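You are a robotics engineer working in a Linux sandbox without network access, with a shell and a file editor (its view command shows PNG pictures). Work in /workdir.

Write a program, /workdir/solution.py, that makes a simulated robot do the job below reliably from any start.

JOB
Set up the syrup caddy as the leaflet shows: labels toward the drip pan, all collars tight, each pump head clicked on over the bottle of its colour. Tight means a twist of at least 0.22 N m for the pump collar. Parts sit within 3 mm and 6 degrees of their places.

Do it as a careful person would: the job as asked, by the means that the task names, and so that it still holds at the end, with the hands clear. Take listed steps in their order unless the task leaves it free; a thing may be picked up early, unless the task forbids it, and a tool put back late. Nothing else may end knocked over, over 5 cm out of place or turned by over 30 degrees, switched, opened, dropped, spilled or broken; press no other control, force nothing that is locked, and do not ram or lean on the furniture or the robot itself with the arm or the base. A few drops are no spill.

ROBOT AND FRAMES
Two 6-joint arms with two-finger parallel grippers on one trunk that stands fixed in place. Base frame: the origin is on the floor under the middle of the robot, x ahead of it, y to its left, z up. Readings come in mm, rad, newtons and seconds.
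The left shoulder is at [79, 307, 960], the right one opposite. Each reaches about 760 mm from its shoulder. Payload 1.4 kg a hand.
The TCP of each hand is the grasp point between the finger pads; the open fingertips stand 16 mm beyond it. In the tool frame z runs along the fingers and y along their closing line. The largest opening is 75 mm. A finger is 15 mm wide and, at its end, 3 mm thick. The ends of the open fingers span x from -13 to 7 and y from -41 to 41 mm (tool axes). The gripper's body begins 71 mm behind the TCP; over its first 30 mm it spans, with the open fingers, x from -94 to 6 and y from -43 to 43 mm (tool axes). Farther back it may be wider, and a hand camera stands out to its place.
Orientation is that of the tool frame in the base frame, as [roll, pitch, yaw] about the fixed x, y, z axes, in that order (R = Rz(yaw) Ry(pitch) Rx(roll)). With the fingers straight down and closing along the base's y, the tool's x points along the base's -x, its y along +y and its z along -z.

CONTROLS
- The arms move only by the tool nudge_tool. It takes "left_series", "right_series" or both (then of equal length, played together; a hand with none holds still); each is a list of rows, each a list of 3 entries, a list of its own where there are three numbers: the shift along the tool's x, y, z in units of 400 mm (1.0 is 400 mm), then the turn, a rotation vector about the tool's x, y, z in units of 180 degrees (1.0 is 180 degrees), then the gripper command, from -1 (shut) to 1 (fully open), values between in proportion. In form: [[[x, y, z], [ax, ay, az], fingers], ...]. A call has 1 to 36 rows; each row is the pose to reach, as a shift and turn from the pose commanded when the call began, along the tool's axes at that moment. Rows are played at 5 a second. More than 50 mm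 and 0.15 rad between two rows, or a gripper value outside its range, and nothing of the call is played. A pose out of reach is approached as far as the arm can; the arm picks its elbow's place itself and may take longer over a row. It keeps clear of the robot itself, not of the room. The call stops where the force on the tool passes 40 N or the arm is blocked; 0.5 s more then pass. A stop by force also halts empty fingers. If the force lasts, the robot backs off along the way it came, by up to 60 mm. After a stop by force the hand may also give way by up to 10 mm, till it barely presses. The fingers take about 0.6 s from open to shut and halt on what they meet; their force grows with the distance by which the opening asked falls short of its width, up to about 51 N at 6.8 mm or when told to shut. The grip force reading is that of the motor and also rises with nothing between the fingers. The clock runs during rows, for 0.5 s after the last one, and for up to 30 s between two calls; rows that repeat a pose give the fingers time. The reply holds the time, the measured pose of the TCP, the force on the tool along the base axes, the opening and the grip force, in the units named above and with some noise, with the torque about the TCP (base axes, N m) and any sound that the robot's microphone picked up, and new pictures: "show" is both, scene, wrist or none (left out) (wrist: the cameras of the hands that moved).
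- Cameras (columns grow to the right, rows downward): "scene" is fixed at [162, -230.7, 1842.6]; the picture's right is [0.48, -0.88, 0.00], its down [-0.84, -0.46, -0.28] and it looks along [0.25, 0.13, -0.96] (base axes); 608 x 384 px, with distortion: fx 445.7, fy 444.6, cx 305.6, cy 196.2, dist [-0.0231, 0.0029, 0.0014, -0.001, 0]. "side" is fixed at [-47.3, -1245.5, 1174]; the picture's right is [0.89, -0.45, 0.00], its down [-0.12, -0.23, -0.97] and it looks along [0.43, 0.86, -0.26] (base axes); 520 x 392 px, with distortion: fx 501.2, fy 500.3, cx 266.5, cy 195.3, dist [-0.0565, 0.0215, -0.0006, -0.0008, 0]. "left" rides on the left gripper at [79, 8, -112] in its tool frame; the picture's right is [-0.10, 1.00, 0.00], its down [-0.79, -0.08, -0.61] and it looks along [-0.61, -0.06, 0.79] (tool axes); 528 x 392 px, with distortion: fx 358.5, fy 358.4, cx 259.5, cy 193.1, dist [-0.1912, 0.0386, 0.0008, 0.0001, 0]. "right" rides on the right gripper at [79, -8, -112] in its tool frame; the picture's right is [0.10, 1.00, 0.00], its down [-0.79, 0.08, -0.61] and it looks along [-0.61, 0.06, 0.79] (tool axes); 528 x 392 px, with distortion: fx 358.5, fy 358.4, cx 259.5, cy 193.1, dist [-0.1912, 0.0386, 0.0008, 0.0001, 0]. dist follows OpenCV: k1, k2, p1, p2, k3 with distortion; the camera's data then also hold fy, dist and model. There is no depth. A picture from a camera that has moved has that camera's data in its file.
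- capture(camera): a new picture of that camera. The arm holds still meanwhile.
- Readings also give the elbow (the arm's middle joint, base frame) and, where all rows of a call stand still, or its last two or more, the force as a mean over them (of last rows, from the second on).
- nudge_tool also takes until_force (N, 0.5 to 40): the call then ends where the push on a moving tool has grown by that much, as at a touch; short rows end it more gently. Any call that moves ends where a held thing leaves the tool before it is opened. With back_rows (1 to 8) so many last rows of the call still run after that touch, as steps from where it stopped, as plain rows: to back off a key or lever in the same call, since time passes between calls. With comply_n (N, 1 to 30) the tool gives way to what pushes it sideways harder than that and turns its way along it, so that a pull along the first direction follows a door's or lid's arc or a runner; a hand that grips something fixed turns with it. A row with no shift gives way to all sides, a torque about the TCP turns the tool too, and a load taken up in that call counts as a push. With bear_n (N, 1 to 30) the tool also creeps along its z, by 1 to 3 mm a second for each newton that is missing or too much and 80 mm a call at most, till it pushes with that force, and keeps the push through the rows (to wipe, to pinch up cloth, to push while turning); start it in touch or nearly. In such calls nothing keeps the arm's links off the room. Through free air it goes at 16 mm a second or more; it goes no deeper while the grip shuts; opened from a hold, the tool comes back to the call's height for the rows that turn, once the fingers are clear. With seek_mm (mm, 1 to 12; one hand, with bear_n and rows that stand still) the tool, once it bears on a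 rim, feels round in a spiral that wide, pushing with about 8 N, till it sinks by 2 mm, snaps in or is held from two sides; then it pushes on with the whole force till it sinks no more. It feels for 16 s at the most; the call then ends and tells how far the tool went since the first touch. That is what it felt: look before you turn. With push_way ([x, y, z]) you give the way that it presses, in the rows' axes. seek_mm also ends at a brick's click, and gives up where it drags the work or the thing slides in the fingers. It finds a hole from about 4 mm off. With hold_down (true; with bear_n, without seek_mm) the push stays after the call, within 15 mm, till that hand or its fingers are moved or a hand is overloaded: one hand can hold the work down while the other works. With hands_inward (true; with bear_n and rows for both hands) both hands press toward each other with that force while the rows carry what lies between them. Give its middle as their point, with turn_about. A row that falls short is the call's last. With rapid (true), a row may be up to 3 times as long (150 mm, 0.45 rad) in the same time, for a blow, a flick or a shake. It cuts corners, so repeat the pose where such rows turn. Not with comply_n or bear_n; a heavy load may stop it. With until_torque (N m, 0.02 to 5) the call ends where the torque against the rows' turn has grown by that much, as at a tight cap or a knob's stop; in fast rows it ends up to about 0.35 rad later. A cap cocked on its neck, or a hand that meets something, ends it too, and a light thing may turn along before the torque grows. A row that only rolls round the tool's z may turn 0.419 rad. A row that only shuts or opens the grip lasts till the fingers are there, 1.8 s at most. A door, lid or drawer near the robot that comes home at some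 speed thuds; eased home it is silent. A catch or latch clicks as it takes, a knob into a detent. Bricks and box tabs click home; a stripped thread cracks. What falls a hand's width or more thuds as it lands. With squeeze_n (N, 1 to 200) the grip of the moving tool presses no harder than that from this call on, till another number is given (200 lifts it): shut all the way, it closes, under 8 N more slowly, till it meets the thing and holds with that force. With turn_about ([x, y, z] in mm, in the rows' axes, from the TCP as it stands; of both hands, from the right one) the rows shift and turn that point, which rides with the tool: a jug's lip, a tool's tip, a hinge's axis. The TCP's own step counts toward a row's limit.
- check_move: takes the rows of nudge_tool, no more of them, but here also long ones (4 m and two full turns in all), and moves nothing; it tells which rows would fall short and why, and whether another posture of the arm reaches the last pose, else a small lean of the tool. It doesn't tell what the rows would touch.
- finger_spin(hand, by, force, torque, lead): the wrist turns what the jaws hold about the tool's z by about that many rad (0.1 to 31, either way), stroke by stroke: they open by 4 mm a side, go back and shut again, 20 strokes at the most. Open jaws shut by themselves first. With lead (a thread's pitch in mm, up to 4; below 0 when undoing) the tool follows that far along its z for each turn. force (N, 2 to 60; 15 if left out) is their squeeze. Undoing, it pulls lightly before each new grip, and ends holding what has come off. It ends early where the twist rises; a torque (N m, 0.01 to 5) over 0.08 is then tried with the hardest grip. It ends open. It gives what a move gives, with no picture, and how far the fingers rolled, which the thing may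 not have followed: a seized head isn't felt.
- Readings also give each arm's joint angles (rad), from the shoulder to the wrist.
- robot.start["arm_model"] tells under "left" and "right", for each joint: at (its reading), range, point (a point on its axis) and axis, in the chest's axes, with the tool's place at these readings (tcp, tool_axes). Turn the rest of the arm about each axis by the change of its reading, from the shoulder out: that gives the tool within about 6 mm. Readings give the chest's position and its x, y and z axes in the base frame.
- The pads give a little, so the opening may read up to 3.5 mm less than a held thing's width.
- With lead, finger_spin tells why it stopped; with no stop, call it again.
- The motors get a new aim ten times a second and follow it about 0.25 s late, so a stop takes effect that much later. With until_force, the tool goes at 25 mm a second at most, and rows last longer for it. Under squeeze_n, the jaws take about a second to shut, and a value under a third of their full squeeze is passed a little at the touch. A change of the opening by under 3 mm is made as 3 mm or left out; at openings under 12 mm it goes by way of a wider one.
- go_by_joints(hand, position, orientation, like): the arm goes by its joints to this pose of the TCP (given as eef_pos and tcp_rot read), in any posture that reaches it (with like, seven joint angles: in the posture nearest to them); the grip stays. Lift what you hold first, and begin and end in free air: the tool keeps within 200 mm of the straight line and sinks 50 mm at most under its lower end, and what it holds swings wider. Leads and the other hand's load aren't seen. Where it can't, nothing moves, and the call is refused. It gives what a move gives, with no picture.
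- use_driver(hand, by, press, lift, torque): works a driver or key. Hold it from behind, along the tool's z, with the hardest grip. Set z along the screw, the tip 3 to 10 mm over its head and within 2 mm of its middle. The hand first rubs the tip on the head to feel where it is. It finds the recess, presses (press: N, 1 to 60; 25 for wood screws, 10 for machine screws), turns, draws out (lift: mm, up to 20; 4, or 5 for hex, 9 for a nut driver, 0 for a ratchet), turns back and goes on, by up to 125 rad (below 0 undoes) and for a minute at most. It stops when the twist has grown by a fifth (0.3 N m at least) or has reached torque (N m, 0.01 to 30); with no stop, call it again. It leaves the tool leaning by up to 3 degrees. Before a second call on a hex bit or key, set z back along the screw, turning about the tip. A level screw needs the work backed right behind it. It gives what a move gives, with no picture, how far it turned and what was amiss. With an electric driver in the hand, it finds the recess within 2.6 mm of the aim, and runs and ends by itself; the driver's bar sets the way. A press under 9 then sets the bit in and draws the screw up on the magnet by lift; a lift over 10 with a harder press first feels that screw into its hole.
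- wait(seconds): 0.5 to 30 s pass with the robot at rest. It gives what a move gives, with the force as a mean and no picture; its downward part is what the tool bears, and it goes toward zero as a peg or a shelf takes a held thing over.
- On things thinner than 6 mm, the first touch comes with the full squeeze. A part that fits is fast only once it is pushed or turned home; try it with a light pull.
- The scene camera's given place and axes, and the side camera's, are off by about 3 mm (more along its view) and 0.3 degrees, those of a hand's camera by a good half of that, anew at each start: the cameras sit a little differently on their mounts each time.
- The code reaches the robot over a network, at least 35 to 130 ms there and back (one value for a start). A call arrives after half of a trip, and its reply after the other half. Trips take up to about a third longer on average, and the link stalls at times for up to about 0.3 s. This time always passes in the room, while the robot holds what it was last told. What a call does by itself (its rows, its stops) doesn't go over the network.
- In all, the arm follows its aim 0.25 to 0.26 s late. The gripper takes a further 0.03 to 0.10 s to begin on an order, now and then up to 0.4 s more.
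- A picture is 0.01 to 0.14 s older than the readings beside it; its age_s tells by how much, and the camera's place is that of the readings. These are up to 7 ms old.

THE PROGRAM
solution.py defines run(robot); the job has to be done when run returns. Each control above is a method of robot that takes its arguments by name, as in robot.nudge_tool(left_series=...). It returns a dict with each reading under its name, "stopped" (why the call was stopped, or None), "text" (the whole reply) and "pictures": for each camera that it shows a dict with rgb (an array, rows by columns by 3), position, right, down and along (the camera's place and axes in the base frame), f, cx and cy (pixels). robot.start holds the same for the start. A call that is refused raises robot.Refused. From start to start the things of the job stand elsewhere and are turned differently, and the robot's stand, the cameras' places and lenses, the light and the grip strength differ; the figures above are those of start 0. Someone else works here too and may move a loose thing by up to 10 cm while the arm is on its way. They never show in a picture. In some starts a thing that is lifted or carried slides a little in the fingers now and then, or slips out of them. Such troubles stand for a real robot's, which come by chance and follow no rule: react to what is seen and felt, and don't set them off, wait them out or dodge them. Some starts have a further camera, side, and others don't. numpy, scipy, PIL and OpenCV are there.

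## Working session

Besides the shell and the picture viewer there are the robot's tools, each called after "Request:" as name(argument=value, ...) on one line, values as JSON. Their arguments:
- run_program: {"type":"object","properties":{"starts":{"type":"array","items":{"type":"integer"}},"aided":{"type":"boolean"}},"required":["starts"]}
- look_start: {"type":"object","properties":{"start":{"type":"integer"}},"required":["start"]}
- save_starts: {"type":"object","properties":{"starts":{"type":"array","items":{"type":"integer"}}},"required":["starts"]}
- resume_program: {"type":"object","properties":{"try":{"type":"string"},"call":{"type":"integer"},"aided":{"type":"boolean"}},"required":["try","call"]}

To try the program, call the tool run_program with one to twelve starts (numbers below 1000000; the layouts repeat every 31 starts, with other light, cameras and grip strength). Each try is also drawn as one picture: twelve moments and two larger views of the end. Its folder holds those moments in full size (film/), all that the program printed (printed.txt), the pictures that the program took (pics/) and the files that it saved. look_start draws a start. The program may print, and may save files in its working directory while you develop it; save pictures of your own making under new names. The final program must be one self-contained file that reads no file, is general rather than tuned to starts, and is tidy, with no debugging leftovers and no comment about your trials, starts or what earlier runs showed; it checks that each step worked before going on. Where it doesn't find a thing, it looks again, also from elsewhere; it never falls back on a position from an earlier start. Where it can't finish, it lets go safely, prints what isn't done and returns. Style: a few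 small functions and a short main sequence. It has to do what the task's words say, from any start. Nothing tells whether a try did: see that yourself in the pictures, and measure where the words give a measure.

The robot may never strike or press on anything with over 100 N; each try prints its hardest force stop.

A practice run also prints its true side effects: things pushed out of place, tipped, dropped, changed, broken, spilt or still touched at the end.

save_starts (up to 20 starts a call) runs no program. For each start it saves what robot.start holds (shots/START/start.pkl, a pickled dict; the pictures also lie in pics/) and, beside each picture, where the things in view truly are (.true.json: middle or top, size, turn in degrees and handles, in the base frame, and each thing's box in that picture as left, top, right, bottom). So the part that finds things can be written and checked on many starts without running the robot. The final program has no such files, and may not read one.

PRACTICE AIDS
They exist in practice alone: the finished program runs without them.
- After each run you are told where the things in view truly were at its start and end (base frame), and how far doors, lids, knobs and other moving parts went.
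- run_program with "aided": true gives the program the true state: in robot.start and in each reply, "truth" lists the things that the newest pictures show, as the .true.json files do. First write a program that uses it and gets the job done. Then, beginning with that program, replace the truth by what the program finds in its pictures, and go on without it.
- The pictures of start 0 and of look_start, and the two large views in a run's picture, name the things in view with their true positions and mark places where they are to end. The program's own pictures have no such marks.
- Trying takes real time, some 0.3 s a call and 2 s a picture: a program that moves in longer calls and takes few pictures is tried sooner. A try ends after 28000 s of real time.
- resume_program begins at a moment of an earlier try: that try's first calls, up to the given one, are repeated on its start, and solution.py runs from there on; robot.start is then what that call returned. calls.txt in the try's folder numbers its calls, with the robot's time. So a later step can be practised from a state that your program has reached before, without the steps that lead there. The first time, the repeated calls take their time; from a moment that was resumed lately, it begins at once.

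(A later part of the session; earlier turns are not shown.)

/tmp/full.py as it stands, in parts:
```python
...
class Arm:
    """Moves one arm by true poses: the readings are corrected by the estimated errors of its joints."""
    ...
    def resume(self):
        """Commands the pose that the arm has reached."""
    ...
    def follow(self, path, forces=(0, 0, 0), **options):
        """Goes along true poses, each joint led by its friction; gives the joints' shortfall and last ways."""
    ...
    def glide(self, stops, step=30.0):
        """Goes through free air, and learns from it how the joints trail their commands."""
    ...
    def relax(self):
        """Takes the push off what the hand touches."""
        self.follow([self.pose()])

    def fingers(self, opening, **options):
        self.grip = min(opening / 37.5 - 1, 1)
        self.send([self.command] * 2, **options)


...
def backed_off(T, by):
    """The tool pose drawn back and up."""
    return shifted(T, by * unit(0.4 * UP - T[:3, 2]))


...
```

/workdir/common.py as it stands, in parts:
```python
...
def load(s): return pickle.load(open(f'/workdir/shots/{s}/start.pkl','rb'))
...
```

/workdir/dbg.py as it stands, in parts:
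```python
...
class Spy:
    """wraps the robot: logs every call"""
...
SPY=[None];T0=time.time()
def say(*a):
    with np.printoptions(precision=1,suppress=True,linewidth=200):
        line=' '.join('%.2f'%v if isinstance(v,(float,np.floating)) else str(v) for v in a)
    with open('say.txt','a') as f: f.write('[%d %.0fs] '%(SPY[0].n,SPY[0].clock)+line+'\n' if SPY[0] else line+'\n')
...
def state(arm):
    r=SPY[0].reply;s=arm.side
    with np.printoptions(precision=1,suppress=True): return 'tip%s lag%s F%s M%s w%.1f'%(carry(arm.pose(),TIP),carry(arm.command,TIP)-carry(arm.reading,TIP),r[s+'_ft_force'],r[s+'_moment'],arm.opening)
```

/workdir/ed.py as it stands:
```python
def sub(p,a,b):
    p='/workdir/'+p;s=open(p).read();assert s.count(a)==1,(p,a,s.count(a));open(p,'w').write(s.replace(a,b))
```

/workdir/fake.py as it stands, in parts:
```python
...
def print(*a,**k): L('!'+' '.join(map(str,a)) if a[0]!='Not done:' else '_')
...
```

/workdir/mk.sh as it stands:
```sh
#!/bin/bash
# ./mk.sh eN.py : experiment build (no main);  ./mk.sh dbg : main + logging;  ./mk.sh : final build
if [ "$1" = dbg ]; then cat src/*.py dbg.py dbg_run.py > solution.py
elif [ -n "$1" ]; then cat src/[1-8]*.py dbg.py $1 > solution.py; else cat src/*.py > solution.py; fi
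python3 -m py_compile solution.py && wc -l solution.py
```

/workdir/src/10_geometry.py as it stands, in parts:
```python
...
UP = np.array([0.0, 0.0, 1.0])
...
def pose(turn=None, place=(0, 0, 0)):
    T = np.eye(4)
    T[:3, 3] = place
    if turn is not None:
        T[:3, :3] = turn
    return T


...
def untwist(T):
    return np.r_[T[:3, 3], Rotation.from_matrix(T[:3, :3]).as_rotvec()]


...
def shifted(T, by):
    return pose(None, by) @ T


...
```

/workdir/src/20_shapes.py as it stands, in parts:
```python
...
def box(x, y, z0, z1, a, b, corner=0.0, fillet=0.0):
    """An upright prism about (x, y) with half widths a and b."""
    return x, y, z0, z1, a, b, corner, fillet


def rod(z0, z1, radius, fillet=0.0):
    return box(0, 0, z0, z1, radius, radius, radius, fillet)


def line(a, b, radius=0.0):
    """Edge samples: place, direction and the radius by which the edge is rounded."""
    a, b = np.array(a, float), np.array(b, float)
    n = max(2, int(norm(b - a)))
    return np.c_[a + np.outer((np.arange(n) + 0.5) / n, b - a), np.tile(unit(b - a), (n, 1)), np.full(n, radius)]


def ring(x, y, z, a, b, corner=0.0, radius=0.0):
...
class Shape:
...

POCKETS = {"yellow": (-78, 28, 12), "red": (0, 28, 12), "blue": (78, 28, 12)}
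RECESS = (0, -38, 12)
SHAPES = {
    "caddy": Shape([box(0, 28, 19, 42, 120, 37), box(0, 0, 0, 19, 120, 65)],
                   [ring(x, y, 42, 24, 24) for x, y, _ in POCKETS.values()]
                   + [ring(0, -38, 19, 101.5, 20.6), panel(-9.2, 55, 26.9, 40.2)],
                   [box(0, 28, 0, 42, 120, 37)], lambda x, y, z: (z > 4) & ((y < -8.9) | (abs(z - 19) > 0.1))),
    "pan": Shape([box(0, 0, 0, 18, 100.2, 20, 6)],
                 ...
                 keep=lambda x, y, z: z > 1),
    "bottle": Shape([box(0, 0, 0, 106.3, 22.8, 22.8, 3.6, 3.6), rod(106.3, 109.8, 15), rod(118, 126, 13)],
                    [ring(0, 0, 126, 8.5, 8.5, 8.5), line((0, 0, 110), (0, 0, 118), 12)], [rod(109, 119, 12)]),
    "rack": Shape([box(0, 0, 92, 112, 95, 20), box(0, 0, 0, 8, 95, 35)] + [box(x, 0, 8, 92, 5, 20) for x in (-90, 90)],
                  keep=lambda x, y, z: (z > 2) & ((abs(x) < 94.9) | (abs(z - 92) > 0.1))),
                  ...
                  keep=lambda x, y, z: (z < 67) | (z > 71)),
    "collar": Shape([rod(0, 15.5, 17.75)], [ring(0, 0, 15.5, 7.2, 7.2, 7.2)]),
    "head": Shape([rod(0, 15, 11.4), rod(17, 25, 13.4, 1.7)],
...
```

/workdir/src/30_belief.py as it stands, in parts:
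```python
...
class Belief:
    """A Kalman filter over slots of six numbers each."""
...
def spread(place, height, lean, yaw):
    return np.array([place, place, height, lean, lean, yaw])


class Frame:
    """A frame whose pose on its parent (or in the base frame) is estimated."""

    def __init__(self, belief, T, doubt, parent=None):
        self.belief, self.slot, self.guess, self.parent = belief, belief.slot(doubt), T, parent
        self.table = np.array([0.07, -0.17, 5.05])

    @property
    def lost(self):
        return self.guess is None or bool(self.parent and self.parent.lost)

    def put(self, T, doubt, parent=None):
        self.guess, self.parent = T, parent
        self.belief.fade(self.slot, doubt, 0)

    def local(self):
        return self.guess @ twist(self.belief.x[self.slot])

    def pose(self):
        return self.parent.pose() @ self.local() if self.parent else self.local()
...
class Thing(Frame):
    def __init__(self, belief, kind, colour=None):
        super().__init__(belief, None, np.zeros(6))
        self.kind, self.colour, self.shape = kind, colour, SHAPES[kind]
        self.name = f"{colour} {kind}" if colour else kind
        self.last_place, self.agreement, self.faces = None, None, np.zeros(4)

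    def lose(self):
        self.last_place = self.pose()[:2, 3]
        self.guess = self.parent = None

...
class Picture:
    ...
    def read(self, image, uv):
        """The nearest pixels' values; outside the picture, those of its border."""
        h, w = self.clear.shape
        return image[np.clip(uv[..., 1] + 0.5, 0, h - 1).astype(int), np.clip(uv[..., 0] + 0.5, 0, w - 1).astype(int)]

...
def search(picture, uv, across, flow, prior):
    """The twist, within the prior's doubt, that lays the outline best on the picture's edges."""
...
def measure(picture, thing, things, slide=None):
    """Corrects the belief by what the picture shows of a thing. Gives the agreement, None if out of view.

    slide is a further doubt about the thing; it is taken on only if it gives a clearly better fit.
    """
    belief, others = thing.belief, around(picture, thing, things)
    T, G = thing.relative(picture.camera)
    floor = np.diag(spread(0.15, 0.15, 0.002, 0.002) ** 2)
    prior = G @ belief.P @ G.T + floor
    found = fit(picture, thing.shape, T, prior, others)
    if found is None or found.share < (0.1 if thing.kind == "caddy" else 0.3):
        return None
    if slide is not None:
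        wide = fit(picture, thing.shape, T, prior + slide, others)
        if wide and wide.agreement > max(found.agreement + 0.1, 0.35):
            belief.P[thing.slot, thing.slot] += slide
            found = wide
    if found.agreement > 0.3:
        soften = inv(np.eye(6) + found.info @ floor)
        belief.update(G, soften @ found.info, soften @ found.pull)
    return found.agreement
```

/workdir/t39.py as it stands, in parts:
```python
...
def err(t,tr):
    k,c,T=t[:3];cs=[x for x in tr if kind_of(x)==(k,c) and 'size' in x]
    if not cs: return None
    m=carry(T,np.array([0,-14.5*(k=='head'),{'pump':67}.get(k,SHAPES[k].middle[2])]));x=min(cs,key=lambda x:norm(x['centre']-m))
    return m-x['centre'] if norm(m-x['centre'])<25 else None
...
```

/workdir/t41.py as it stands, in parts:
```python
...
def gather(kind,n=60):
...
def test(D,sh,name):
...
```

```bash
cd /workdir && cat t41.py; echo ------; cat t42.py; echo -----; cat t39.py; echo ----; cat load.py ed.py show.py both.sh; cat t43.py | head -30
```

```text
"""depth bias (percent of distance) of a free fit, for shape variants"""
exec(open('/workdir/t32.py').read().split("class C")[0])
exec(open('/workdir/t39.py').read().split("R=collections.defaultdict(list)")[1].split("for f in")[0])
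def gather(kind,n=60):
    D={'held':[],'near':[],'far':[]};fs=sorted(glob.glob('runs/019_start*/o/*.pkl'));np.random.default_rng(0).shuffle(fs)
    for f in fs:
        d=pickle.load(open(f,'rb'));S=d['post']
        if not S['side']: continue
        es=[err(t,d['truth']) for t in S['things'] if not t[3] and (t[4] or 0)>.5 and t[0] not in('rack','pan')];es=[x for x in es if x is not None]
        if len(es)<2: continue
        pic=None
        for t in S['things']:
            if t[0]!=kind or (t[4] or 0)<.4: continue
            e=err(t,d['truth'])
            if e is None: continue
            T=inv(S['cam'])@shifted(t[2],np.median(es,0)-e);dist=norm(carry(T,SHAPES[kind].middle))
            key='held' if t[3] else 'near' if dist<230 else 'far'
            if len(D[key])>=n or not t[3] and t[2][2,3]>745: continue
            pic=pic or picture_of(d)[1];oth=[(SHAPES[u[0]],inv(S['cam'])@u[2]) for u in S['things'] if u is not t]
            if pic.trace(SHAPES[kind],T,oth)[3]>(.4 if t[3] else .75): D[key].append((pic,T,oth))
        if all(len(v)>=n for v in D.values()): break
    return D
def test(D,sh,name):
    out=name
    for key,L in D.items():
        b=[]
        for pic,T,oth in L:
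            r=fit(pic,sh,T,np.diag(spread(3,3,.015,.03)**2),oth);m=carry(T,sh.middle);m2=carry(T@twist(r.twist),sh.middle);eye=inv(T)[:3,3]
            b.append([100*(norm(m2)/norm(m)-1),r.agreement,abs((np.degrees(np.arctan2(eye[1],eye[0]))+45)%90-45)])
        b=np.array(b);face=b[:,2]<15
        out+=' | %s %d face %.1f diag %.1f sd %.1f q%.2f'%(key,len(b),np.median(b[face,0]),np.median(b[~face,0]) if (~face).any() else 0,b[:,0].std(),b[:,1].mean())
    print(out,flush=True)
if sys.argv[1]=='0':
    D=gather('bottle',45)
    for a,r,top in((22.8,3.6,106.3),(22.3,3.6,106.3),(22,3,106.3),(22,2,106.3),(22.5,5,106.3),(23,6,106.3)):
        test(D,Shape([box(0,0,0,top,a,a,r,r),rod(106.3,109.8,15),rod(118,126,13)],[ring(0,0,126,8.5,8.5,8.5),line((0,0,110),(0,0,118),12)],[rod(109,119,12)]),'b %s %s'%(a,r))
else:
    D=gather('collar',45)
    for a,h,i in((17.75,15.5,7.2),(17.5,15.5,7.2),(17.5,16,7.2),(17.3,15.5,7.2),(17.5,15.5,7.5)):
        test(D,Shape([rod(0,h,a)],[ring(0,0,h,i,i,i)]),'c %s %s %s'%(a,h,i))
------
exec(open('/workdir/t41.py').read().split("if sys.argv[1]")[0])
D=gather('bottle',60)['held']
# width profile: residual of side edges against height
prof={}
for pic,T,oth in D:
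    sh=SHAPES['bottle'];pts,ways=sh.outline(inv(T)[:3,3],1);ok=pic.shows(T,pts,oth)&(np.abs(ways[:,2])>.9)&(np.hypot(*pts[:,:2].T)>20);pts=pts[ok]
    uv=pic.pixels(carry(T,pts));c=pic.pixels(carry(T,pts*[0,0,1]));ac=np.c_[np.sign(uv[:,0]-c[:,0]),0*c[:,0]];o,w=pic.nearest_edges(uv,ac,5)
    for z in range(0,100,12):
        m=(pts[:,2]>z)&(pts[:,2]<=z+12)&(w>.4);L,R_=m&(ac[:,0]<0),m&(ac[:,0]>0)
        if L.sum()>3 and R_.sum()>3: prof.setdefault(z,[]).append((np.median(o[L])+np.median(o[R_]))/2*carry(T,pts[m])[:,2].mean()/358)
print({z:(round(float(np.median(v)),2),len(v)) for z,v in sorted(prof.items())})
for a,r in((22.8,3.6),(22,3),(21.7,3),(22,4.5)):
    sh=Shape([box(0,0,0,106.3,a,a,r,r),rod(106.3,109.8,15),rod(118,126,13)],[ring(0,0,126,8.5,8.5,8.5),line((0,0,110),(0,0,118),12)],[rod(109,119,12)]);b=[]
    for pic,T,oth in D:
        q=fit(pic,sh,T,np.diag(spread(4,4,.1,.02)**2),oth);ahead=unit(-inv(T)[:3,3]*[1,1,0]);b.append([q.twist[:3]@ahead,q.twist[2],np.degrees(q.twist[3:]@np.cross(UP,ahead)),q.agreement])
    print(a,r,np.median(b,0),np.std(b,0))
-----
"""error of held parts in the camera-ish frame, relative to the seat's parent error"""
exec(open('/workdir/load.py').read())
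import collections
R=collections.defaultdict(list)
def err(t,tr):
    k,c,T=t[:3];cs=[x for x in tr if kind_of(x)==(k,c) and 'size' in x]
    if not cs: return None
    m=carry(T,np.array([0,-14.5*(k=='head'),{'pump':67}.get(k,SHAPES[k].middle[2])]));x=min(cs,key=lambda x:norm(x['centre']-m))
    return m-x['centre'] if norm(m-x['centre'])<25 else None
for f in sorted(glob.glob('runs/%s_start*/o/*.pkl'%sys.argv[1])):
    d=pickle.load(open(f,'rb'));S=d['post'];h=[t for t in S['things'] if t[3]]
    if not h or h[0][4] is None: continue
    e=err(h[0],d['truth']);es=[err(t,d['truth']) for t in S['things'] if not t[3] and (t[4] or 0)>.5 and t[0] not in('rack','pan')];es=[x for x in es if x is not None]
    if e is None or not es: continue
    p=[t for t in d['pre']['things'] if t[3]][0];e0=err(p,d['truth'])
    ahead=unit(np.r_[-S['tool'][:2,0],0]);A=np.array([ahead,np.cross(UP,ahead),UP])
    R[h[0][0],h[0][1]].append(np.r_[A@(e-np.median(es,0)),A@(h[0][2][:3,3]-p[2][:3,3]),h[0][4],np.degrees(tilt_of(S['tool']))])
for k,v in R.items():
    v=np.array(v);print(k,len(v),'err(ahead,left,up) mean',v[:,:3].mean(0),'sd',v[:,:3].std(0),'max',np.abs(v[:,:3]).max(0),'q',v[:,6].mean().round(2),v[:,6].min().round(2))
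print([ (t['name'],t['size']) for t in common.truth(3) if 'size' in t][:8])
----
import glob,sys
for f in sorted(glob.glob('/workdir/src/*.py')): exec(compile(open(f).read(),f,'exec'))
exec(open('/workdir/dbg.py').read())
from mont import mont
import common
np.set_printoptions(precision=2,suppress=True,linewidth=190)
def sub(p,a,b):
    p='/workdir/'+p;s=open(p).read();assert s.count(a)==1,(p,a,s.count(a));open(p,'w').write(s.replace(a,b))
"""show.py run_start n n n ... : overlays redrawn large (post belief)"""
exec(open('/workdir/t32.py').read().split("class C")[0])
def redraw(f,k=2,crop=None):
    d=pickle.load(open(f,'rb'));B,pic=picture_of(d);S=d['post']
    im=cv2.resize(np.ascontiguousarray(pic.data['rgb'][...,::-1]),None,fx=k,fy=k,interpolation=cv2.INTER_CUBIC)
    im=(255*(im/255.)**.8).astype(np.uint8)
    back=inv(S['cam']);al=[(SHAPES[t[0]],back@t[2]) for t in S['things']]
    for i,t in enumerate(S['things']):
        uv=pic.trace(*al[i],al[:i]+al[i+1:],5)[0]
        for u,v in uv: cv2.circle(im,(int((u+.5)*k),int((v+.5)*k)),1,(0,255,0),-1)
        if len(uv) and t[4] is not None: cv2.putText(im,'%.2f'%t[4],tuple(int(a) for a in uv.mean(0)*k),0,.5,(0,255,255),1)
    cv2.putText(im,f[5:-4],(5,len(im)-8),0,.5,(255,255,255),1)
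    return im[:int(320*k)] if S['side'] and 0 else im
if __name__=='__main__':
    ims=[];run_=None
    for a in sys.argv[1:]:
        if '_' in a: run_=a
        else: ims.append(cv2.resize(redraw('runs/%s/o/%04d.pkl'%(run_,int(a))),(880,653),interpolation=cv2.INTER_AREA))
    if len(ims)%2: ims.append(ims[0]*0)
    cv2.imwrite('view/a.png',np.vstack([np.hstack(ims[i:i+2]) for i in range(0,len(ims),2)]))
#!/bin/bash
# both.sh script.py "list a" "list b"
(OMP_NUM_THREADS=1 timeout 570 python3 $1 "$2" > /tmp/a0 2>&1 & OMP_NUM_THREADS=1 timeout 570 python3 $1 "$3" > /tmp/a1 2>&1; wait); sort -n -s /tmp/a0 /tmp/a1
exec(open('/workdir/t41.py').read().split("if sys.argv[1]")[0])
G=gather('bottle',30);D=G['held']+G['near']+G['far'][:20]
def mk(p):
    a,r,z0,top,fil,r1,z1,r2,z2,ri,rn,z3=p
    return Shape([box(0,0,z0,top,a,a,r,min(fil,r)),rod(top,z1,r1),rod(z2,z3,r2)],[ring(0,0,z3,ri,ri,ri),line((0,0,110),(0,0,118),rn)],[rod(109,119,rn)])
def quick(pic,sh,T,oth):
    """no search; tight prior"""
    x=np.zeros(6);stiff=np.diag(spread(.5,.5,.004,.015)**-2.);uv,ac,flow,_=pic.trace(sh,T,oth,3);H=np.einsum("na,nai->ni",ac,flow)
    for reach in(3,2,1.5):
        o,w0=pic.nearest_edges(uv+flow@x,ac,reach);o=o+H@x
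        for _ in range(3):
            w=w0/(1+((o-H@x)*3/reach)**2)**2/3;x=np.linalg.solve(H.T@(H*w[:,None])+stiff,H.T@(w*o))
    return np.mean(w0*np.exp(-((o-H@x)/.8)**2))-.004*x@stiff@x
score=lambda p:(lambda sh:np.mean([quick(pic,sh,T,oth) for pic,T,oth in D]))(mk(p))
p=np.array([22,4,0,106.3,3.6,15,109.8,13,118,8.5,12,126.]) if sys.argv[1]=='0' else np.array([22,3,-.5,106,3,15,110,13,118,8.5,12,126.]);best=score(p);print(best)
for scale in(1,.6,.3):
    for i,st in enumerate([.3,.8,.6,.6,.8,.4,.5,.3,.8,.4,.3,.4]):
        for sg in(1,-1):
            moved=False
            while True:
                q=p.copy();q[i]+=sg*st*scale;s=score(q)
                if s>best+2e-4: p,best,moved=q,s,True
                else: break
            if moved: break
    print(p,best,flush=True)
test(G,mk(p),'new')
```

```bash
cd /workdir && python3 - <<'E'
from ed import sub
sub('src/20_shapes.py','''POCKETS = {''','''def bottle_shape(half, corner):
    return Shape([box(0, 0, 1.2, 106.3, half, half, corner, corner), rod(106.3, 109.5, 15), rod(118, 126.1, 13)],
                 [ring(0, 0, 126.1, 8.2, 8.2, 8.2), line((0, 0, 110), (0, 0, 118), 12.3)], [rod(109, 119, 12.3)])


POCKETS = {''')
sub('src/20_shapes.py','''    "bottle": Shape([box(0, 0, 0, 106.3, 22.8, 22.8, 3.6, 3.6), rod(106.3, 109.8, 15), rod(118, 126, 13)],
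                    [ring(0, 0, 126, 8.5, 8.5, 8.5), line((0, 0, 110), (0, 0, 118), 12)], [rod(109, 119, 12)]),
''','''    "bottle": bottle_shape(22.6, 3.5),
    "squeezed bottle": bottle_shape(22.0, 3.9),
''')
sub('src/20_shapes.py','Shape([rod(0, 15.5, 17.75)], [ring(0, 0, 15.5, 7.2, 7.2, 7.2)])','Shape([rod(0, 15.5, 17.55)], [ring(0, 0, 15.5, 7.5, 7.5, 7.5)])')
sub('src/30_belief.py','''        self.kind, self.colour, self.shape = kind, colour, SHAPES[kind]
''','''        self.kind, self.colour = kind, colour
''')
sub('src/30_belief.py','''    def lose(self):''','''    @property
    def shape(self):
        return SHAPES["squeezed bottle" if self.kind == "bottle" and isinstance(self.parent, Arm) else self.kind]

    def lose(self):''')
sub('src/30_belief.py','''    floor = np.diag(spread(0.15, 0.15, 0.002, 0.002) ** 2)
''','''    sight = np.r_[0.007 * (inv(T)[:3, 3] - thing.shape.middle), 0, 0, 0]
    floor = np.diag(spread(0.15, 0.15, 0.002, 0.002) ** 2) + np.outer(sight, sight)
''')
E
cat > t44.py <<'E'
exec(open('/workdir/t41.py').read().split("if sys.argv[1]")[0])
if sys.argv[1]=='0':
    D=gather('bottle',45)
    test(D,SHAPES['bottle'],'b');test(D,SHAPES['squeezed bottle'],'sq');test(D,bottle_shape(21.8,3.6),'21.8')
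else:
    test(gather('collar',45),SHAPES['collar'],'collar');test(gather('head',40),SHAPES['head'],'head');test(gather('pump',40),SHAPES['pump'],'pump')
E
./both.sh t44.py 0 1
```

```text
b | held 45 face 1.8 diag 0.0 sd 0.7 q0.55 | near 45 face -0.3 diag -0.2 sd 0.5 q0.70 | far 45 face -0.1 diag -0.1 sd 0.2 q0.66
sq | held 45 face -0.0 diag 0.0 sd 0.5 q0.58 | near 45 face -1.8 diag -0.5 sd 1.0 q0.68 | far 45 face -0.5 diag -0.9 sd 0.5 q0.66
collar | held 45 face 0.4 diag 0.0 sd 0.4 q0.77 | near 45 face -0.2 diag -0.1 sd 0.4 q0.82 | far 45 face 0.0 diag -0.0 sd 0.1 q0.84
head | held 40 face -0.1 diag -0.2 sd 0.4 q0.75 | near 40 face -0.8 diag -0.4 sd 0.4 q0.77 | far 40 face -0.0 diag -0.0 sd 0.1 q0.75
Traceback (most recent call last):
  File "/workdir/t44.py", line 6, in <module>
    test(gather('collar',45),SHAPES['collar'],'collar');test(gather('head',40),SHAPES['head'],'head');test(gather('pump',40),SHAPES['pump'],'pump')
                                                                                                      ~~~~^^^^^^^^^^^^^^^^^^^^^^^^^^^^^^^^^^^^^^^^^
  File "<string>", line 30, in test
IndexError: too many indices for array: array is 1-dimensional, but 2 were indexed
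21.8 | held 45 face -0.6 diag 0.0 sd 0.5 q0.58 | near 45 face -1.9 diag -0.7 sd 1.0 q0.67 | far 45 face -0.5 diag -0.8 sd 0.6 q0.65
```

```bash
cd /workdir && grep -E "^\[.*cal " runs/019_start1/say.txt | cut -c1-120; sed -n '539,548p' runs/019_start1/calls.txt | cut -c1-250; cat > e13.py <<'E'
SCALE=0.6
def run(robot):
    SPY[0]=r=Spy(robot);st=dict(robot.start)
    st['pictures']={'right':dict(right=[1,0,0],down=[0,1,0],along=[0,0,1],position=[0,0,0])};r.start=st
    B=Belief();arm=Arm(r,'right',B);B.x[arm.zero]=np.array(ZERO)/1000
    arm.grip=-1;arm.resume();T=shifted(arm.pose(),-8*UP);T0=arm.pose()
    def st(*a): say(*a,(untwist(arm.pose()@inv(T0))[3:]*57.3).round(1),state(arm))
    st('start')
    try:
        for force in (14,22,30,30):
            ramp=np.minimum(force-8+np.arange(1,13),force) if force!=getattr(r,'last',0) or 1 else 0
            arm.follow([T]*12,np.outer(ramp,-SCALE*UP),bear_n=force,push_way=list(-arm.command[2,:3]));st('bear',force)
    except Stopped as e: st('stopped',e)
    arm.resume();st('resumed');arm.relax();st('relaxed');arm.fingers(40);arm.glide([backed_off(arm.pose(),55)],14)
E
python3 - <<'E'
import re
l=[x for x in open('/workdir/runs/019_start1/say.txt') if 'cal right' in x][0]
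z=re.search(r'right \[(.*?)\]',l).group(1).split()
s=open('/workdir/e13.py').read().replace("if force!=getattr(r,'last',0) or 1 else 0","")
open('/workdir/e13.py','w').write('ZERO=[%s]\n'%','.join(z)+s)
E
./mk.sh e13.py; head -1 e13.py
```

```text
[7 19s] cal left [ -0.2   2.4  -2.1  -4.8  -4.7 -82.3] [0.79, 0.65, 0.81, 0.72, 0.77, 0.78, 0.82]
[12 28s] cal right [  4.5  -3.4   6.4 -16.6  17.3 123.5] [0.83, 0.84, 0.61, 0.62, 0.81, 0.83]
539 1068.4 s nudge_tool
540 1069.3 s nudge_tool
541 1071.7 s nudge_tool
542 1074.7 s nudge_tool
543 1077.7 s nudge_tool
544 1080.6 s nudge_tool
545 1083.6 s nudge_tool
546 1084.4 s go_by_joints
547 1085.4 s nudge_tool
548 1087.2 s nudge_tool
1706 solution.py
ZERO=[4.5,-3.4,6.4,-16.6,17.3,123.5]
```

Request:
resume_program(try="019_start1", call=541)

```text
start 1: the program ran to its end; ended at 1090 s after 9 calls; force stops 0; side effects: none; picture: runs/020_start1/film.png
truly, at the start (base frame, mm): syrup caddy middle [574.0, -161.0, 761.0], turned 103.0 degrees; yellow syrup bottle middle [514.0, 44.0, 803.0], turned 72.0 degrees; syrup pump middle [495.0, -345.0, 819.0], turned -93.0 degrees; red syrup bottle middle [464.0, 253.0, 803.0], turned 87.0 degrees; syrup pump middle [555.0, -348.0, 819.0], turned -93.0 degrees; blue syrup bottle middle [592.0, 85.0, 803.0], turned 35.0 degrees; syrup pump middle [615.0, -351.0, 819.0], turned -93.0 degrees; steel drip pan middle [441.0, -161.0, 749.0], turned -86.0 degrees; pump collar middle [367.0, 228.0, 748.0], turned 95.0 degrees; yellow pump head middle [455.0, 112.0, 752.0], turned 68.0 degrees; pump collar middle [596.0, 240.0, 748.0], turned 157.0 degrees; red pump head middle [385.0, 145.0, 752.0], turned 21.0 degrees; pump collar middle [365.0, -149.0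, 748.0], turned -165.0 degrees; blue pump head middle [373.0, 341.0, 752.0], turned -71.0 degrees; pump rack middle [555.0, -348.0, 796.0], turned -3.0 degrees; white welcome box lid flap middle [545.0, 359.0, 741.0], turned to 0.0 degrees (shut 90.0, open 0.0)
truly, at the end (base frame, mm): syrup caddy middle [472.0, -145.0, 761.0], turned 102.0 degrees; yellow syrup bottle middle [461.0, -227.0, 815.0], turned 101.0 degrees; syrup pump middle [462.0, -227.0, 845.0], turned -76.0 degrees; red syrup bottle middle [445.0, -151.0, 815.0], turned 100.0 degrees; syrup pump middle [444.0, -151.0, 845.0], turned -66.0 degrees; blue syrup bottle middle [428.0, -75.0, 815.0], turned 100.0 degrees; syrup pump middle [428.0, -74.0, 845.0], turned -67.0 degrees; steel drip pan middle [509.0, -137.0, 761.0], turned -78.0 degrees; pump collar middle [428.0, -75.0, 876.0], turned 104.0 degrees; yellow pump head middle [477.0, -224.0, 913.0], turned 101.0 degrees; pump collar middle [461.0, -227.0, 876.0], turned 68.0 degrees; red pump head middle [385.0, 145.0, 752.0], turned 21.0 degrees; pump collar middle [445.0, -151.0, 876.0], turned 116.0 degrees; blue pump head middle [373.0, 341.0, 752.0], turned -71.0 degrees; pump rack middle [556.0, -348.0, 796.0], turned -3.0 degrees; white welcome box right lid wing middle [444.0, 462.0, 741.0], turned to 0.0 degrees (shut 90.0, open 0.0)
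truly, parts that move: white welcome box lid flap turns from 90 (shut) to 0 (open) degrees: 0 at the start, 0 to 0 on the way, 0 at the end; white welcome box right lid wing turns from 90 (shut) to 0 (open) degrees: 0 at the start, 0 to 0 on the way, 0 at the end; white welcome box right back ear turns from 90 (shut) to 0 (open) degrees: 0 at the start, 0 to 0 on the way, 0 at the end; white welcome box lid turns from 90 (shut) to 0 (open) degrees: 0 at the start, 0 to 0 on the way, 0 at the end; white welcome box left lid wing turns from 90 (shut) to 0 (open) degrees: 0 at the start, 0 to 0 on the way, 0 at the end
```

```bash
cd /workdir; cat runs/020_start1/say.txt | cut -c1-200
```

```text
[1 1072s] start [-0.  0.  0.] tip[ 467.2 -223.9  919.4] lag[ 0.  -0.4 -0.5] F[0.1, 0.2, 0.8] M[0.01, -0.06, 0.02] w26.1
[2 1076s] bear 14 [ 0.1 -0.7 -0. ] tip[ 466.7 -224.   912.7] lag[-18.1  -3.7 -33.1] F[-1.1, -0.1, 15.7] M[0.01, 0.06, -0.01] w26.1
[3 1079s] !! nudge_tool None ['heard: snap']
[3 1079s] bear 22 [ 0.1 -0.3  0. ] tip[ 466.8 -224.   908.2] lag[-26.3  -4.7 -35.8] F[-1.5, -0.2, 21.8] M[0.01, 0.14, 0.0] w26.1
[4 1082s] bear 30 [ 0. -0. -0.] tip[ 465.  -224.4  901.6] lag[-35.1  -6.4 -41.2] F[-2.5, 0.2, 31.6] M[0.0, 0.27, 0.01] w26.1
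[5 1085s] bear 30 [ 0.  -0.1 -0. ] tip[ 465.6 -224.2  901.3] lag[-35.8  -6.1 -40.9] F[-4.3, -0.1, 30.4] M[0.0, 0.18, 0.01] w26.1
[6 1086s] resumed [ 0.2 -1.4 -0. ] tip[ 467.9 -223.9  910.1] lag[-2.5 -0.3 -9.6] F[-3.7, -0.2, 3.1] M[0.0, 0.03, -0.01] w26.1
[7 1087s] relaxed [ 0.3 -1.5 -0. ] tip[ 468.2 -223.8  911.2] lag[-0.1 -0.2 -0.9] F[1.5, 0.2, 2.0] M[0.03, 0.03, 0.0] w26.1
```

```bash
cd /workdir && for s in 3 9 10; do echo S$s; grep -E "XX" -B4 -A1 runs/019_start$s/say.txt | grep -v "torque grew" | grep -B4 -A1 -E "XX the .*(moved|not show)" | cut -c1-170 | head -8; done; cat runs/019_start3/printed.txt | head; grep -h "XX" runs/019_start*/say.txt | sed 's/^[^]]*] //' | sort | uniq -c | sort -rn | cut -c1-140 | head -20
```

```text
S3
[495 990s] == put_head 0 real 1573 cpu 55
[495 990s] pick yellow head left tilt 15 cost 1.89 to [424.  44. 900.]
[499 1001s]   find yellow head [(1.38, 316, 429)] was [353.  474.9] 0.02
[499 1001s]   look yellow head q=0.62 true[305 422 752] z740 yaw-87 tilt0 e-t[-3.1  7.1  0.5] dyaw 0.3 | caddy None
[499 1001s] XX the yellow head has moved
[499 1001s] pick yellow head left tilt 15 cost 1.96 to [424.  44. 900.]
S9
[535 1045s] == put_head 2 real 1754 cpu 61
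[535 1045s] pick blue head left tilt 10 cost 3.94 to [380.  59. 740.]
[538 1053s]   find blue head [] was [363.  224.3] 0.00
[538 1053s]   look blue head q=0.00 true[304 167 752] z740 yaw62 tilt0 e-t[72.6 52.3  0.5] dyaw 8.0 | caddy None
[538 1053s] XX the blue head does not show where it was
[540 1057s]   find blue head [(1.45, 299, 167)] was None 0.00
S10
[244 410s] == put_collar 0 real 683 cpu 34
[244 410s] pick collar left tilt 20 cost 2.07 to [428.  73. 874.]
[248 419s]   find collar [(1.79, 511, 422), (1.78, 511, 422)] was [507.9 365. ] -0.00
[248 419s]   look collar q=0.92 true[511 419 748] z740 yaw72 tilt0 e-t[ 0.2  3.6 -0.3] | caddy None
[248 419s] XX the collar has moved
[248 419s] pick collar left tilt 20 cost 2.08 to [428.  73. 874.]
put_head: the yellow head has moved
      6 XX stopped in row 15 (right hand): the torque grew by the amount asked; the commanded pose is now the measured one
      6 XX stopped in row 14 (right hand): the torque grew by the amount asked; the commanded pose is now the measured one
      4 XX stopped in row 17 (right hand): the torque grew by the amount asked; the commanded pose is now the measured one
      3 XX the yellow head is nowhere to be seen
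      3 XX the arm fell short
      3 XX stopped in row 16 (right hand): the torque grew by the amount asked; the commanded pose is now the measured one
      3 XX stopped in row 12 (right hand): the torque grew by the amount asked; the commanded pose is now the measured one
      2 XX the blue bottle does not go in
      2 XX stopped in row 20 (right hand): the torque grew by the amount asked; the commanded pose is now the measured one
      2 XX stopped in row 13 (right hand): the torque grew by the amount asked; the commanded pose is now the measured one
      1 XX the yellow head has moved
      1 XX the yellow head does not show where it was
      1 XX the yellow head does not click on
      1 XX the collar has moved
      1 XX the blue head does not show where it was
      1 XX stopped in row 8 (right hand): the torque grew by the amount asked; the commanded pose is now the measured one
      1 XX stopped in row 7 (right hand): the torque grew by the amount asked; the commanded pose is now the measured one
      1 XX stopped in row 7 (left hand): the torque grew by the amount asked; the commanded pose is now the measured one
      1 XX stopped in row 6 (right hand): the torque grew by the amount asked; the commanded pose is now the measured one
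      1 XX stopped in row 24 (right hand): the torque grew by the amount asked; the commanded pose is now the measured one
```

```bash
cd /workdir && cat > t45.py <<'E'
import pickle,glob,sys,numpy as np
for s,name in ((3,'yellow pump head'),(9,'blue pump head'),(10,'pump collar')):
    last=None;out=[]
    for f in sorted(glob.glob('runs/019_start%d/o/*.pkl'%s)):
        d=pickle.load(open(f,'rb'))
        p=sorted(tuple(int(v) for v in t['centre'][:2]) for t in d['truth'] if t['name']==name and t['centre'][2]<760 and t['centre'][1]>100)
        if p: out.append((int(f[-8:-4]),p))
    o=[]
    for i,(n,p) in enumerate(out):
        if i==0 or i==len(out)-1 or p!=out[i-1][1] or p!=out[i+1][1]: o.append((n,p))
    print(s,o[:12])
E
python3 t45.py
```

```text
3 [(3, [(342, 468)]), (495, [(342, 468)]), (499, [(305, 422)]), (503, [(305, 422)])]
9 [(3, [(368, 227)]), (535, [(368, 227)]), (538, [(304, 167)]), (545, [(304, 167)])]
10 [(3, [(333, 276), (463, 294), (508, 362)]), (244, [(333, 276), (463, 294), (508, 362)]), (248, [(333, 276), (463, 294), (511, 419)]), (252, [(333, 276), (463, 294), (511, 419)]), (258, [(333, 276), (463, 294)]), (283, [(333, 276), (463, 294)]), (289, [(333, 276)]), (310, [(333, 276)])]
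```

```bash
cd /workdir && cat > t46.py <<'E'
"""true slides of held parts: truth (corrected by others' error) in tool frame against the first belief in this grip"""
exec(open('/workdir/t39.py').read().split("for f in sorted")[0])
for run_ in sorted(glob.glob('runs/%s_start*'%sys.argv[1])):
    first=None;out=[];cad=[]
    for f in sorted(glob.glob(run_+'/o/*.pkl')):
        d=pickle.load(open(f,'rb'));S=d['post'];h=[t for t in S['things'] if t[3]]
        cad+=[t[4] for t in S['things'] if t[0]=='caddy' and t[4] is not None]
        if not h: first=None;continue
        p=[t for t in d['pre']['things'] if t[3]][0]
        if first is None: first=inv(d['pre']['tool'])@p[2]
        es=[err(t,d['truth']) for t in S['things'] if not t[3] and (t[4] or 0)>.5 and t[0] not in('rack','pan')];es=[x for x in es if x is not None]
        T=S['tool']@first;e=err((p[0],p[1],T),d['truth'])
        if e is None or not es: continue
        v=S['tool'][:3,:3].T@(np.median(es,0)-e)
        if norm(v)>2.8: out.append('%s:%s%s'%(f[-8:-4],p[0][:3],v.round().astype(int)))
    print(run_[5:],'caddy q min',np.sort(cad)[:3],*out[:9])
E
python3 t46.py 019
```

```text
019_start0 caddy q min [0.53 0.62 0.62] 0025:pan[-5 -1 -2] 0164:bot[3 0 2] 0267:pum[-3  0  1] 0275:pum[-3  0  1]
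019_start1 caddy q min [0.35 0.4  0.45] 0550:hea[18  1  2]
019_start10 caddy q min [0.38 0.46 0.55] 0481:hea[-2  0 -3]
019_start12 caddy q min [0.35 0.49 0.53] 0164:bot[2 0 2] 0204:pum[-3  1  1]
019_start13 caddy q min [0.41 0.42 0.54] 0168:pum[-3  0  2] 0174:pum[-3  0  2] 0197:pum[-5 -1  3] 0206:pum[-2  0  2] 0231:pum[-3  0  2] 0239:pum[-3 -1  2]
019_start2 caddy q min [0.49 0.51 0.52] 0025:pan[0 0 4] 0099:bot[ 2  2 -1] 0201:pum[ 1  4 -1] 0208:pum[1 3 0] 0231:pum[ 3  3 -1] 0240:pum[ 2  3 -1] 0262:pum[ 2  2 -1] 0287:col[2 2 0] 0314:col[ 2  2 -1]
019_start3 caddy q min [0.52 0.52 0.53] 0173:pum[0 3 1] 0181:pum[0 3 1] 0202:pum[ 1  4 -1] 0232:pum[ 2  5 -2] 0333:col[ 2  0 -2] 0340:col[ 2  1 -2]
019_start4 caddy q min [0.48 0.51 0.55] 0023:pan[ 1  1 -3] 0291:pum[1 0 3]
019_start5 caddy q min [0.48 0.5  0.52] 0095:bot[ 2  0 -2] 0105:bot[ 3  0 -2] 0113:bot[ 2  0 -2] 0328:bot[ 2 -1 -2]
019_start6 caddy q min [0.43 0.44 0.44] 0025:pan[-5 -1 -1] 0105:bot[-2 -2  0] 0145:bot[2 1 5] 0168:pum[-2 -1  2]
019_start8 caddy q min [0.43 0.47 0.51] 0218:pum[-1  0 -3]
019_start9 caddy q min [0.33 0.38 0.47] 0064:bot[ 2 -2  0] 0151:bot[ 0 -2  6]
```

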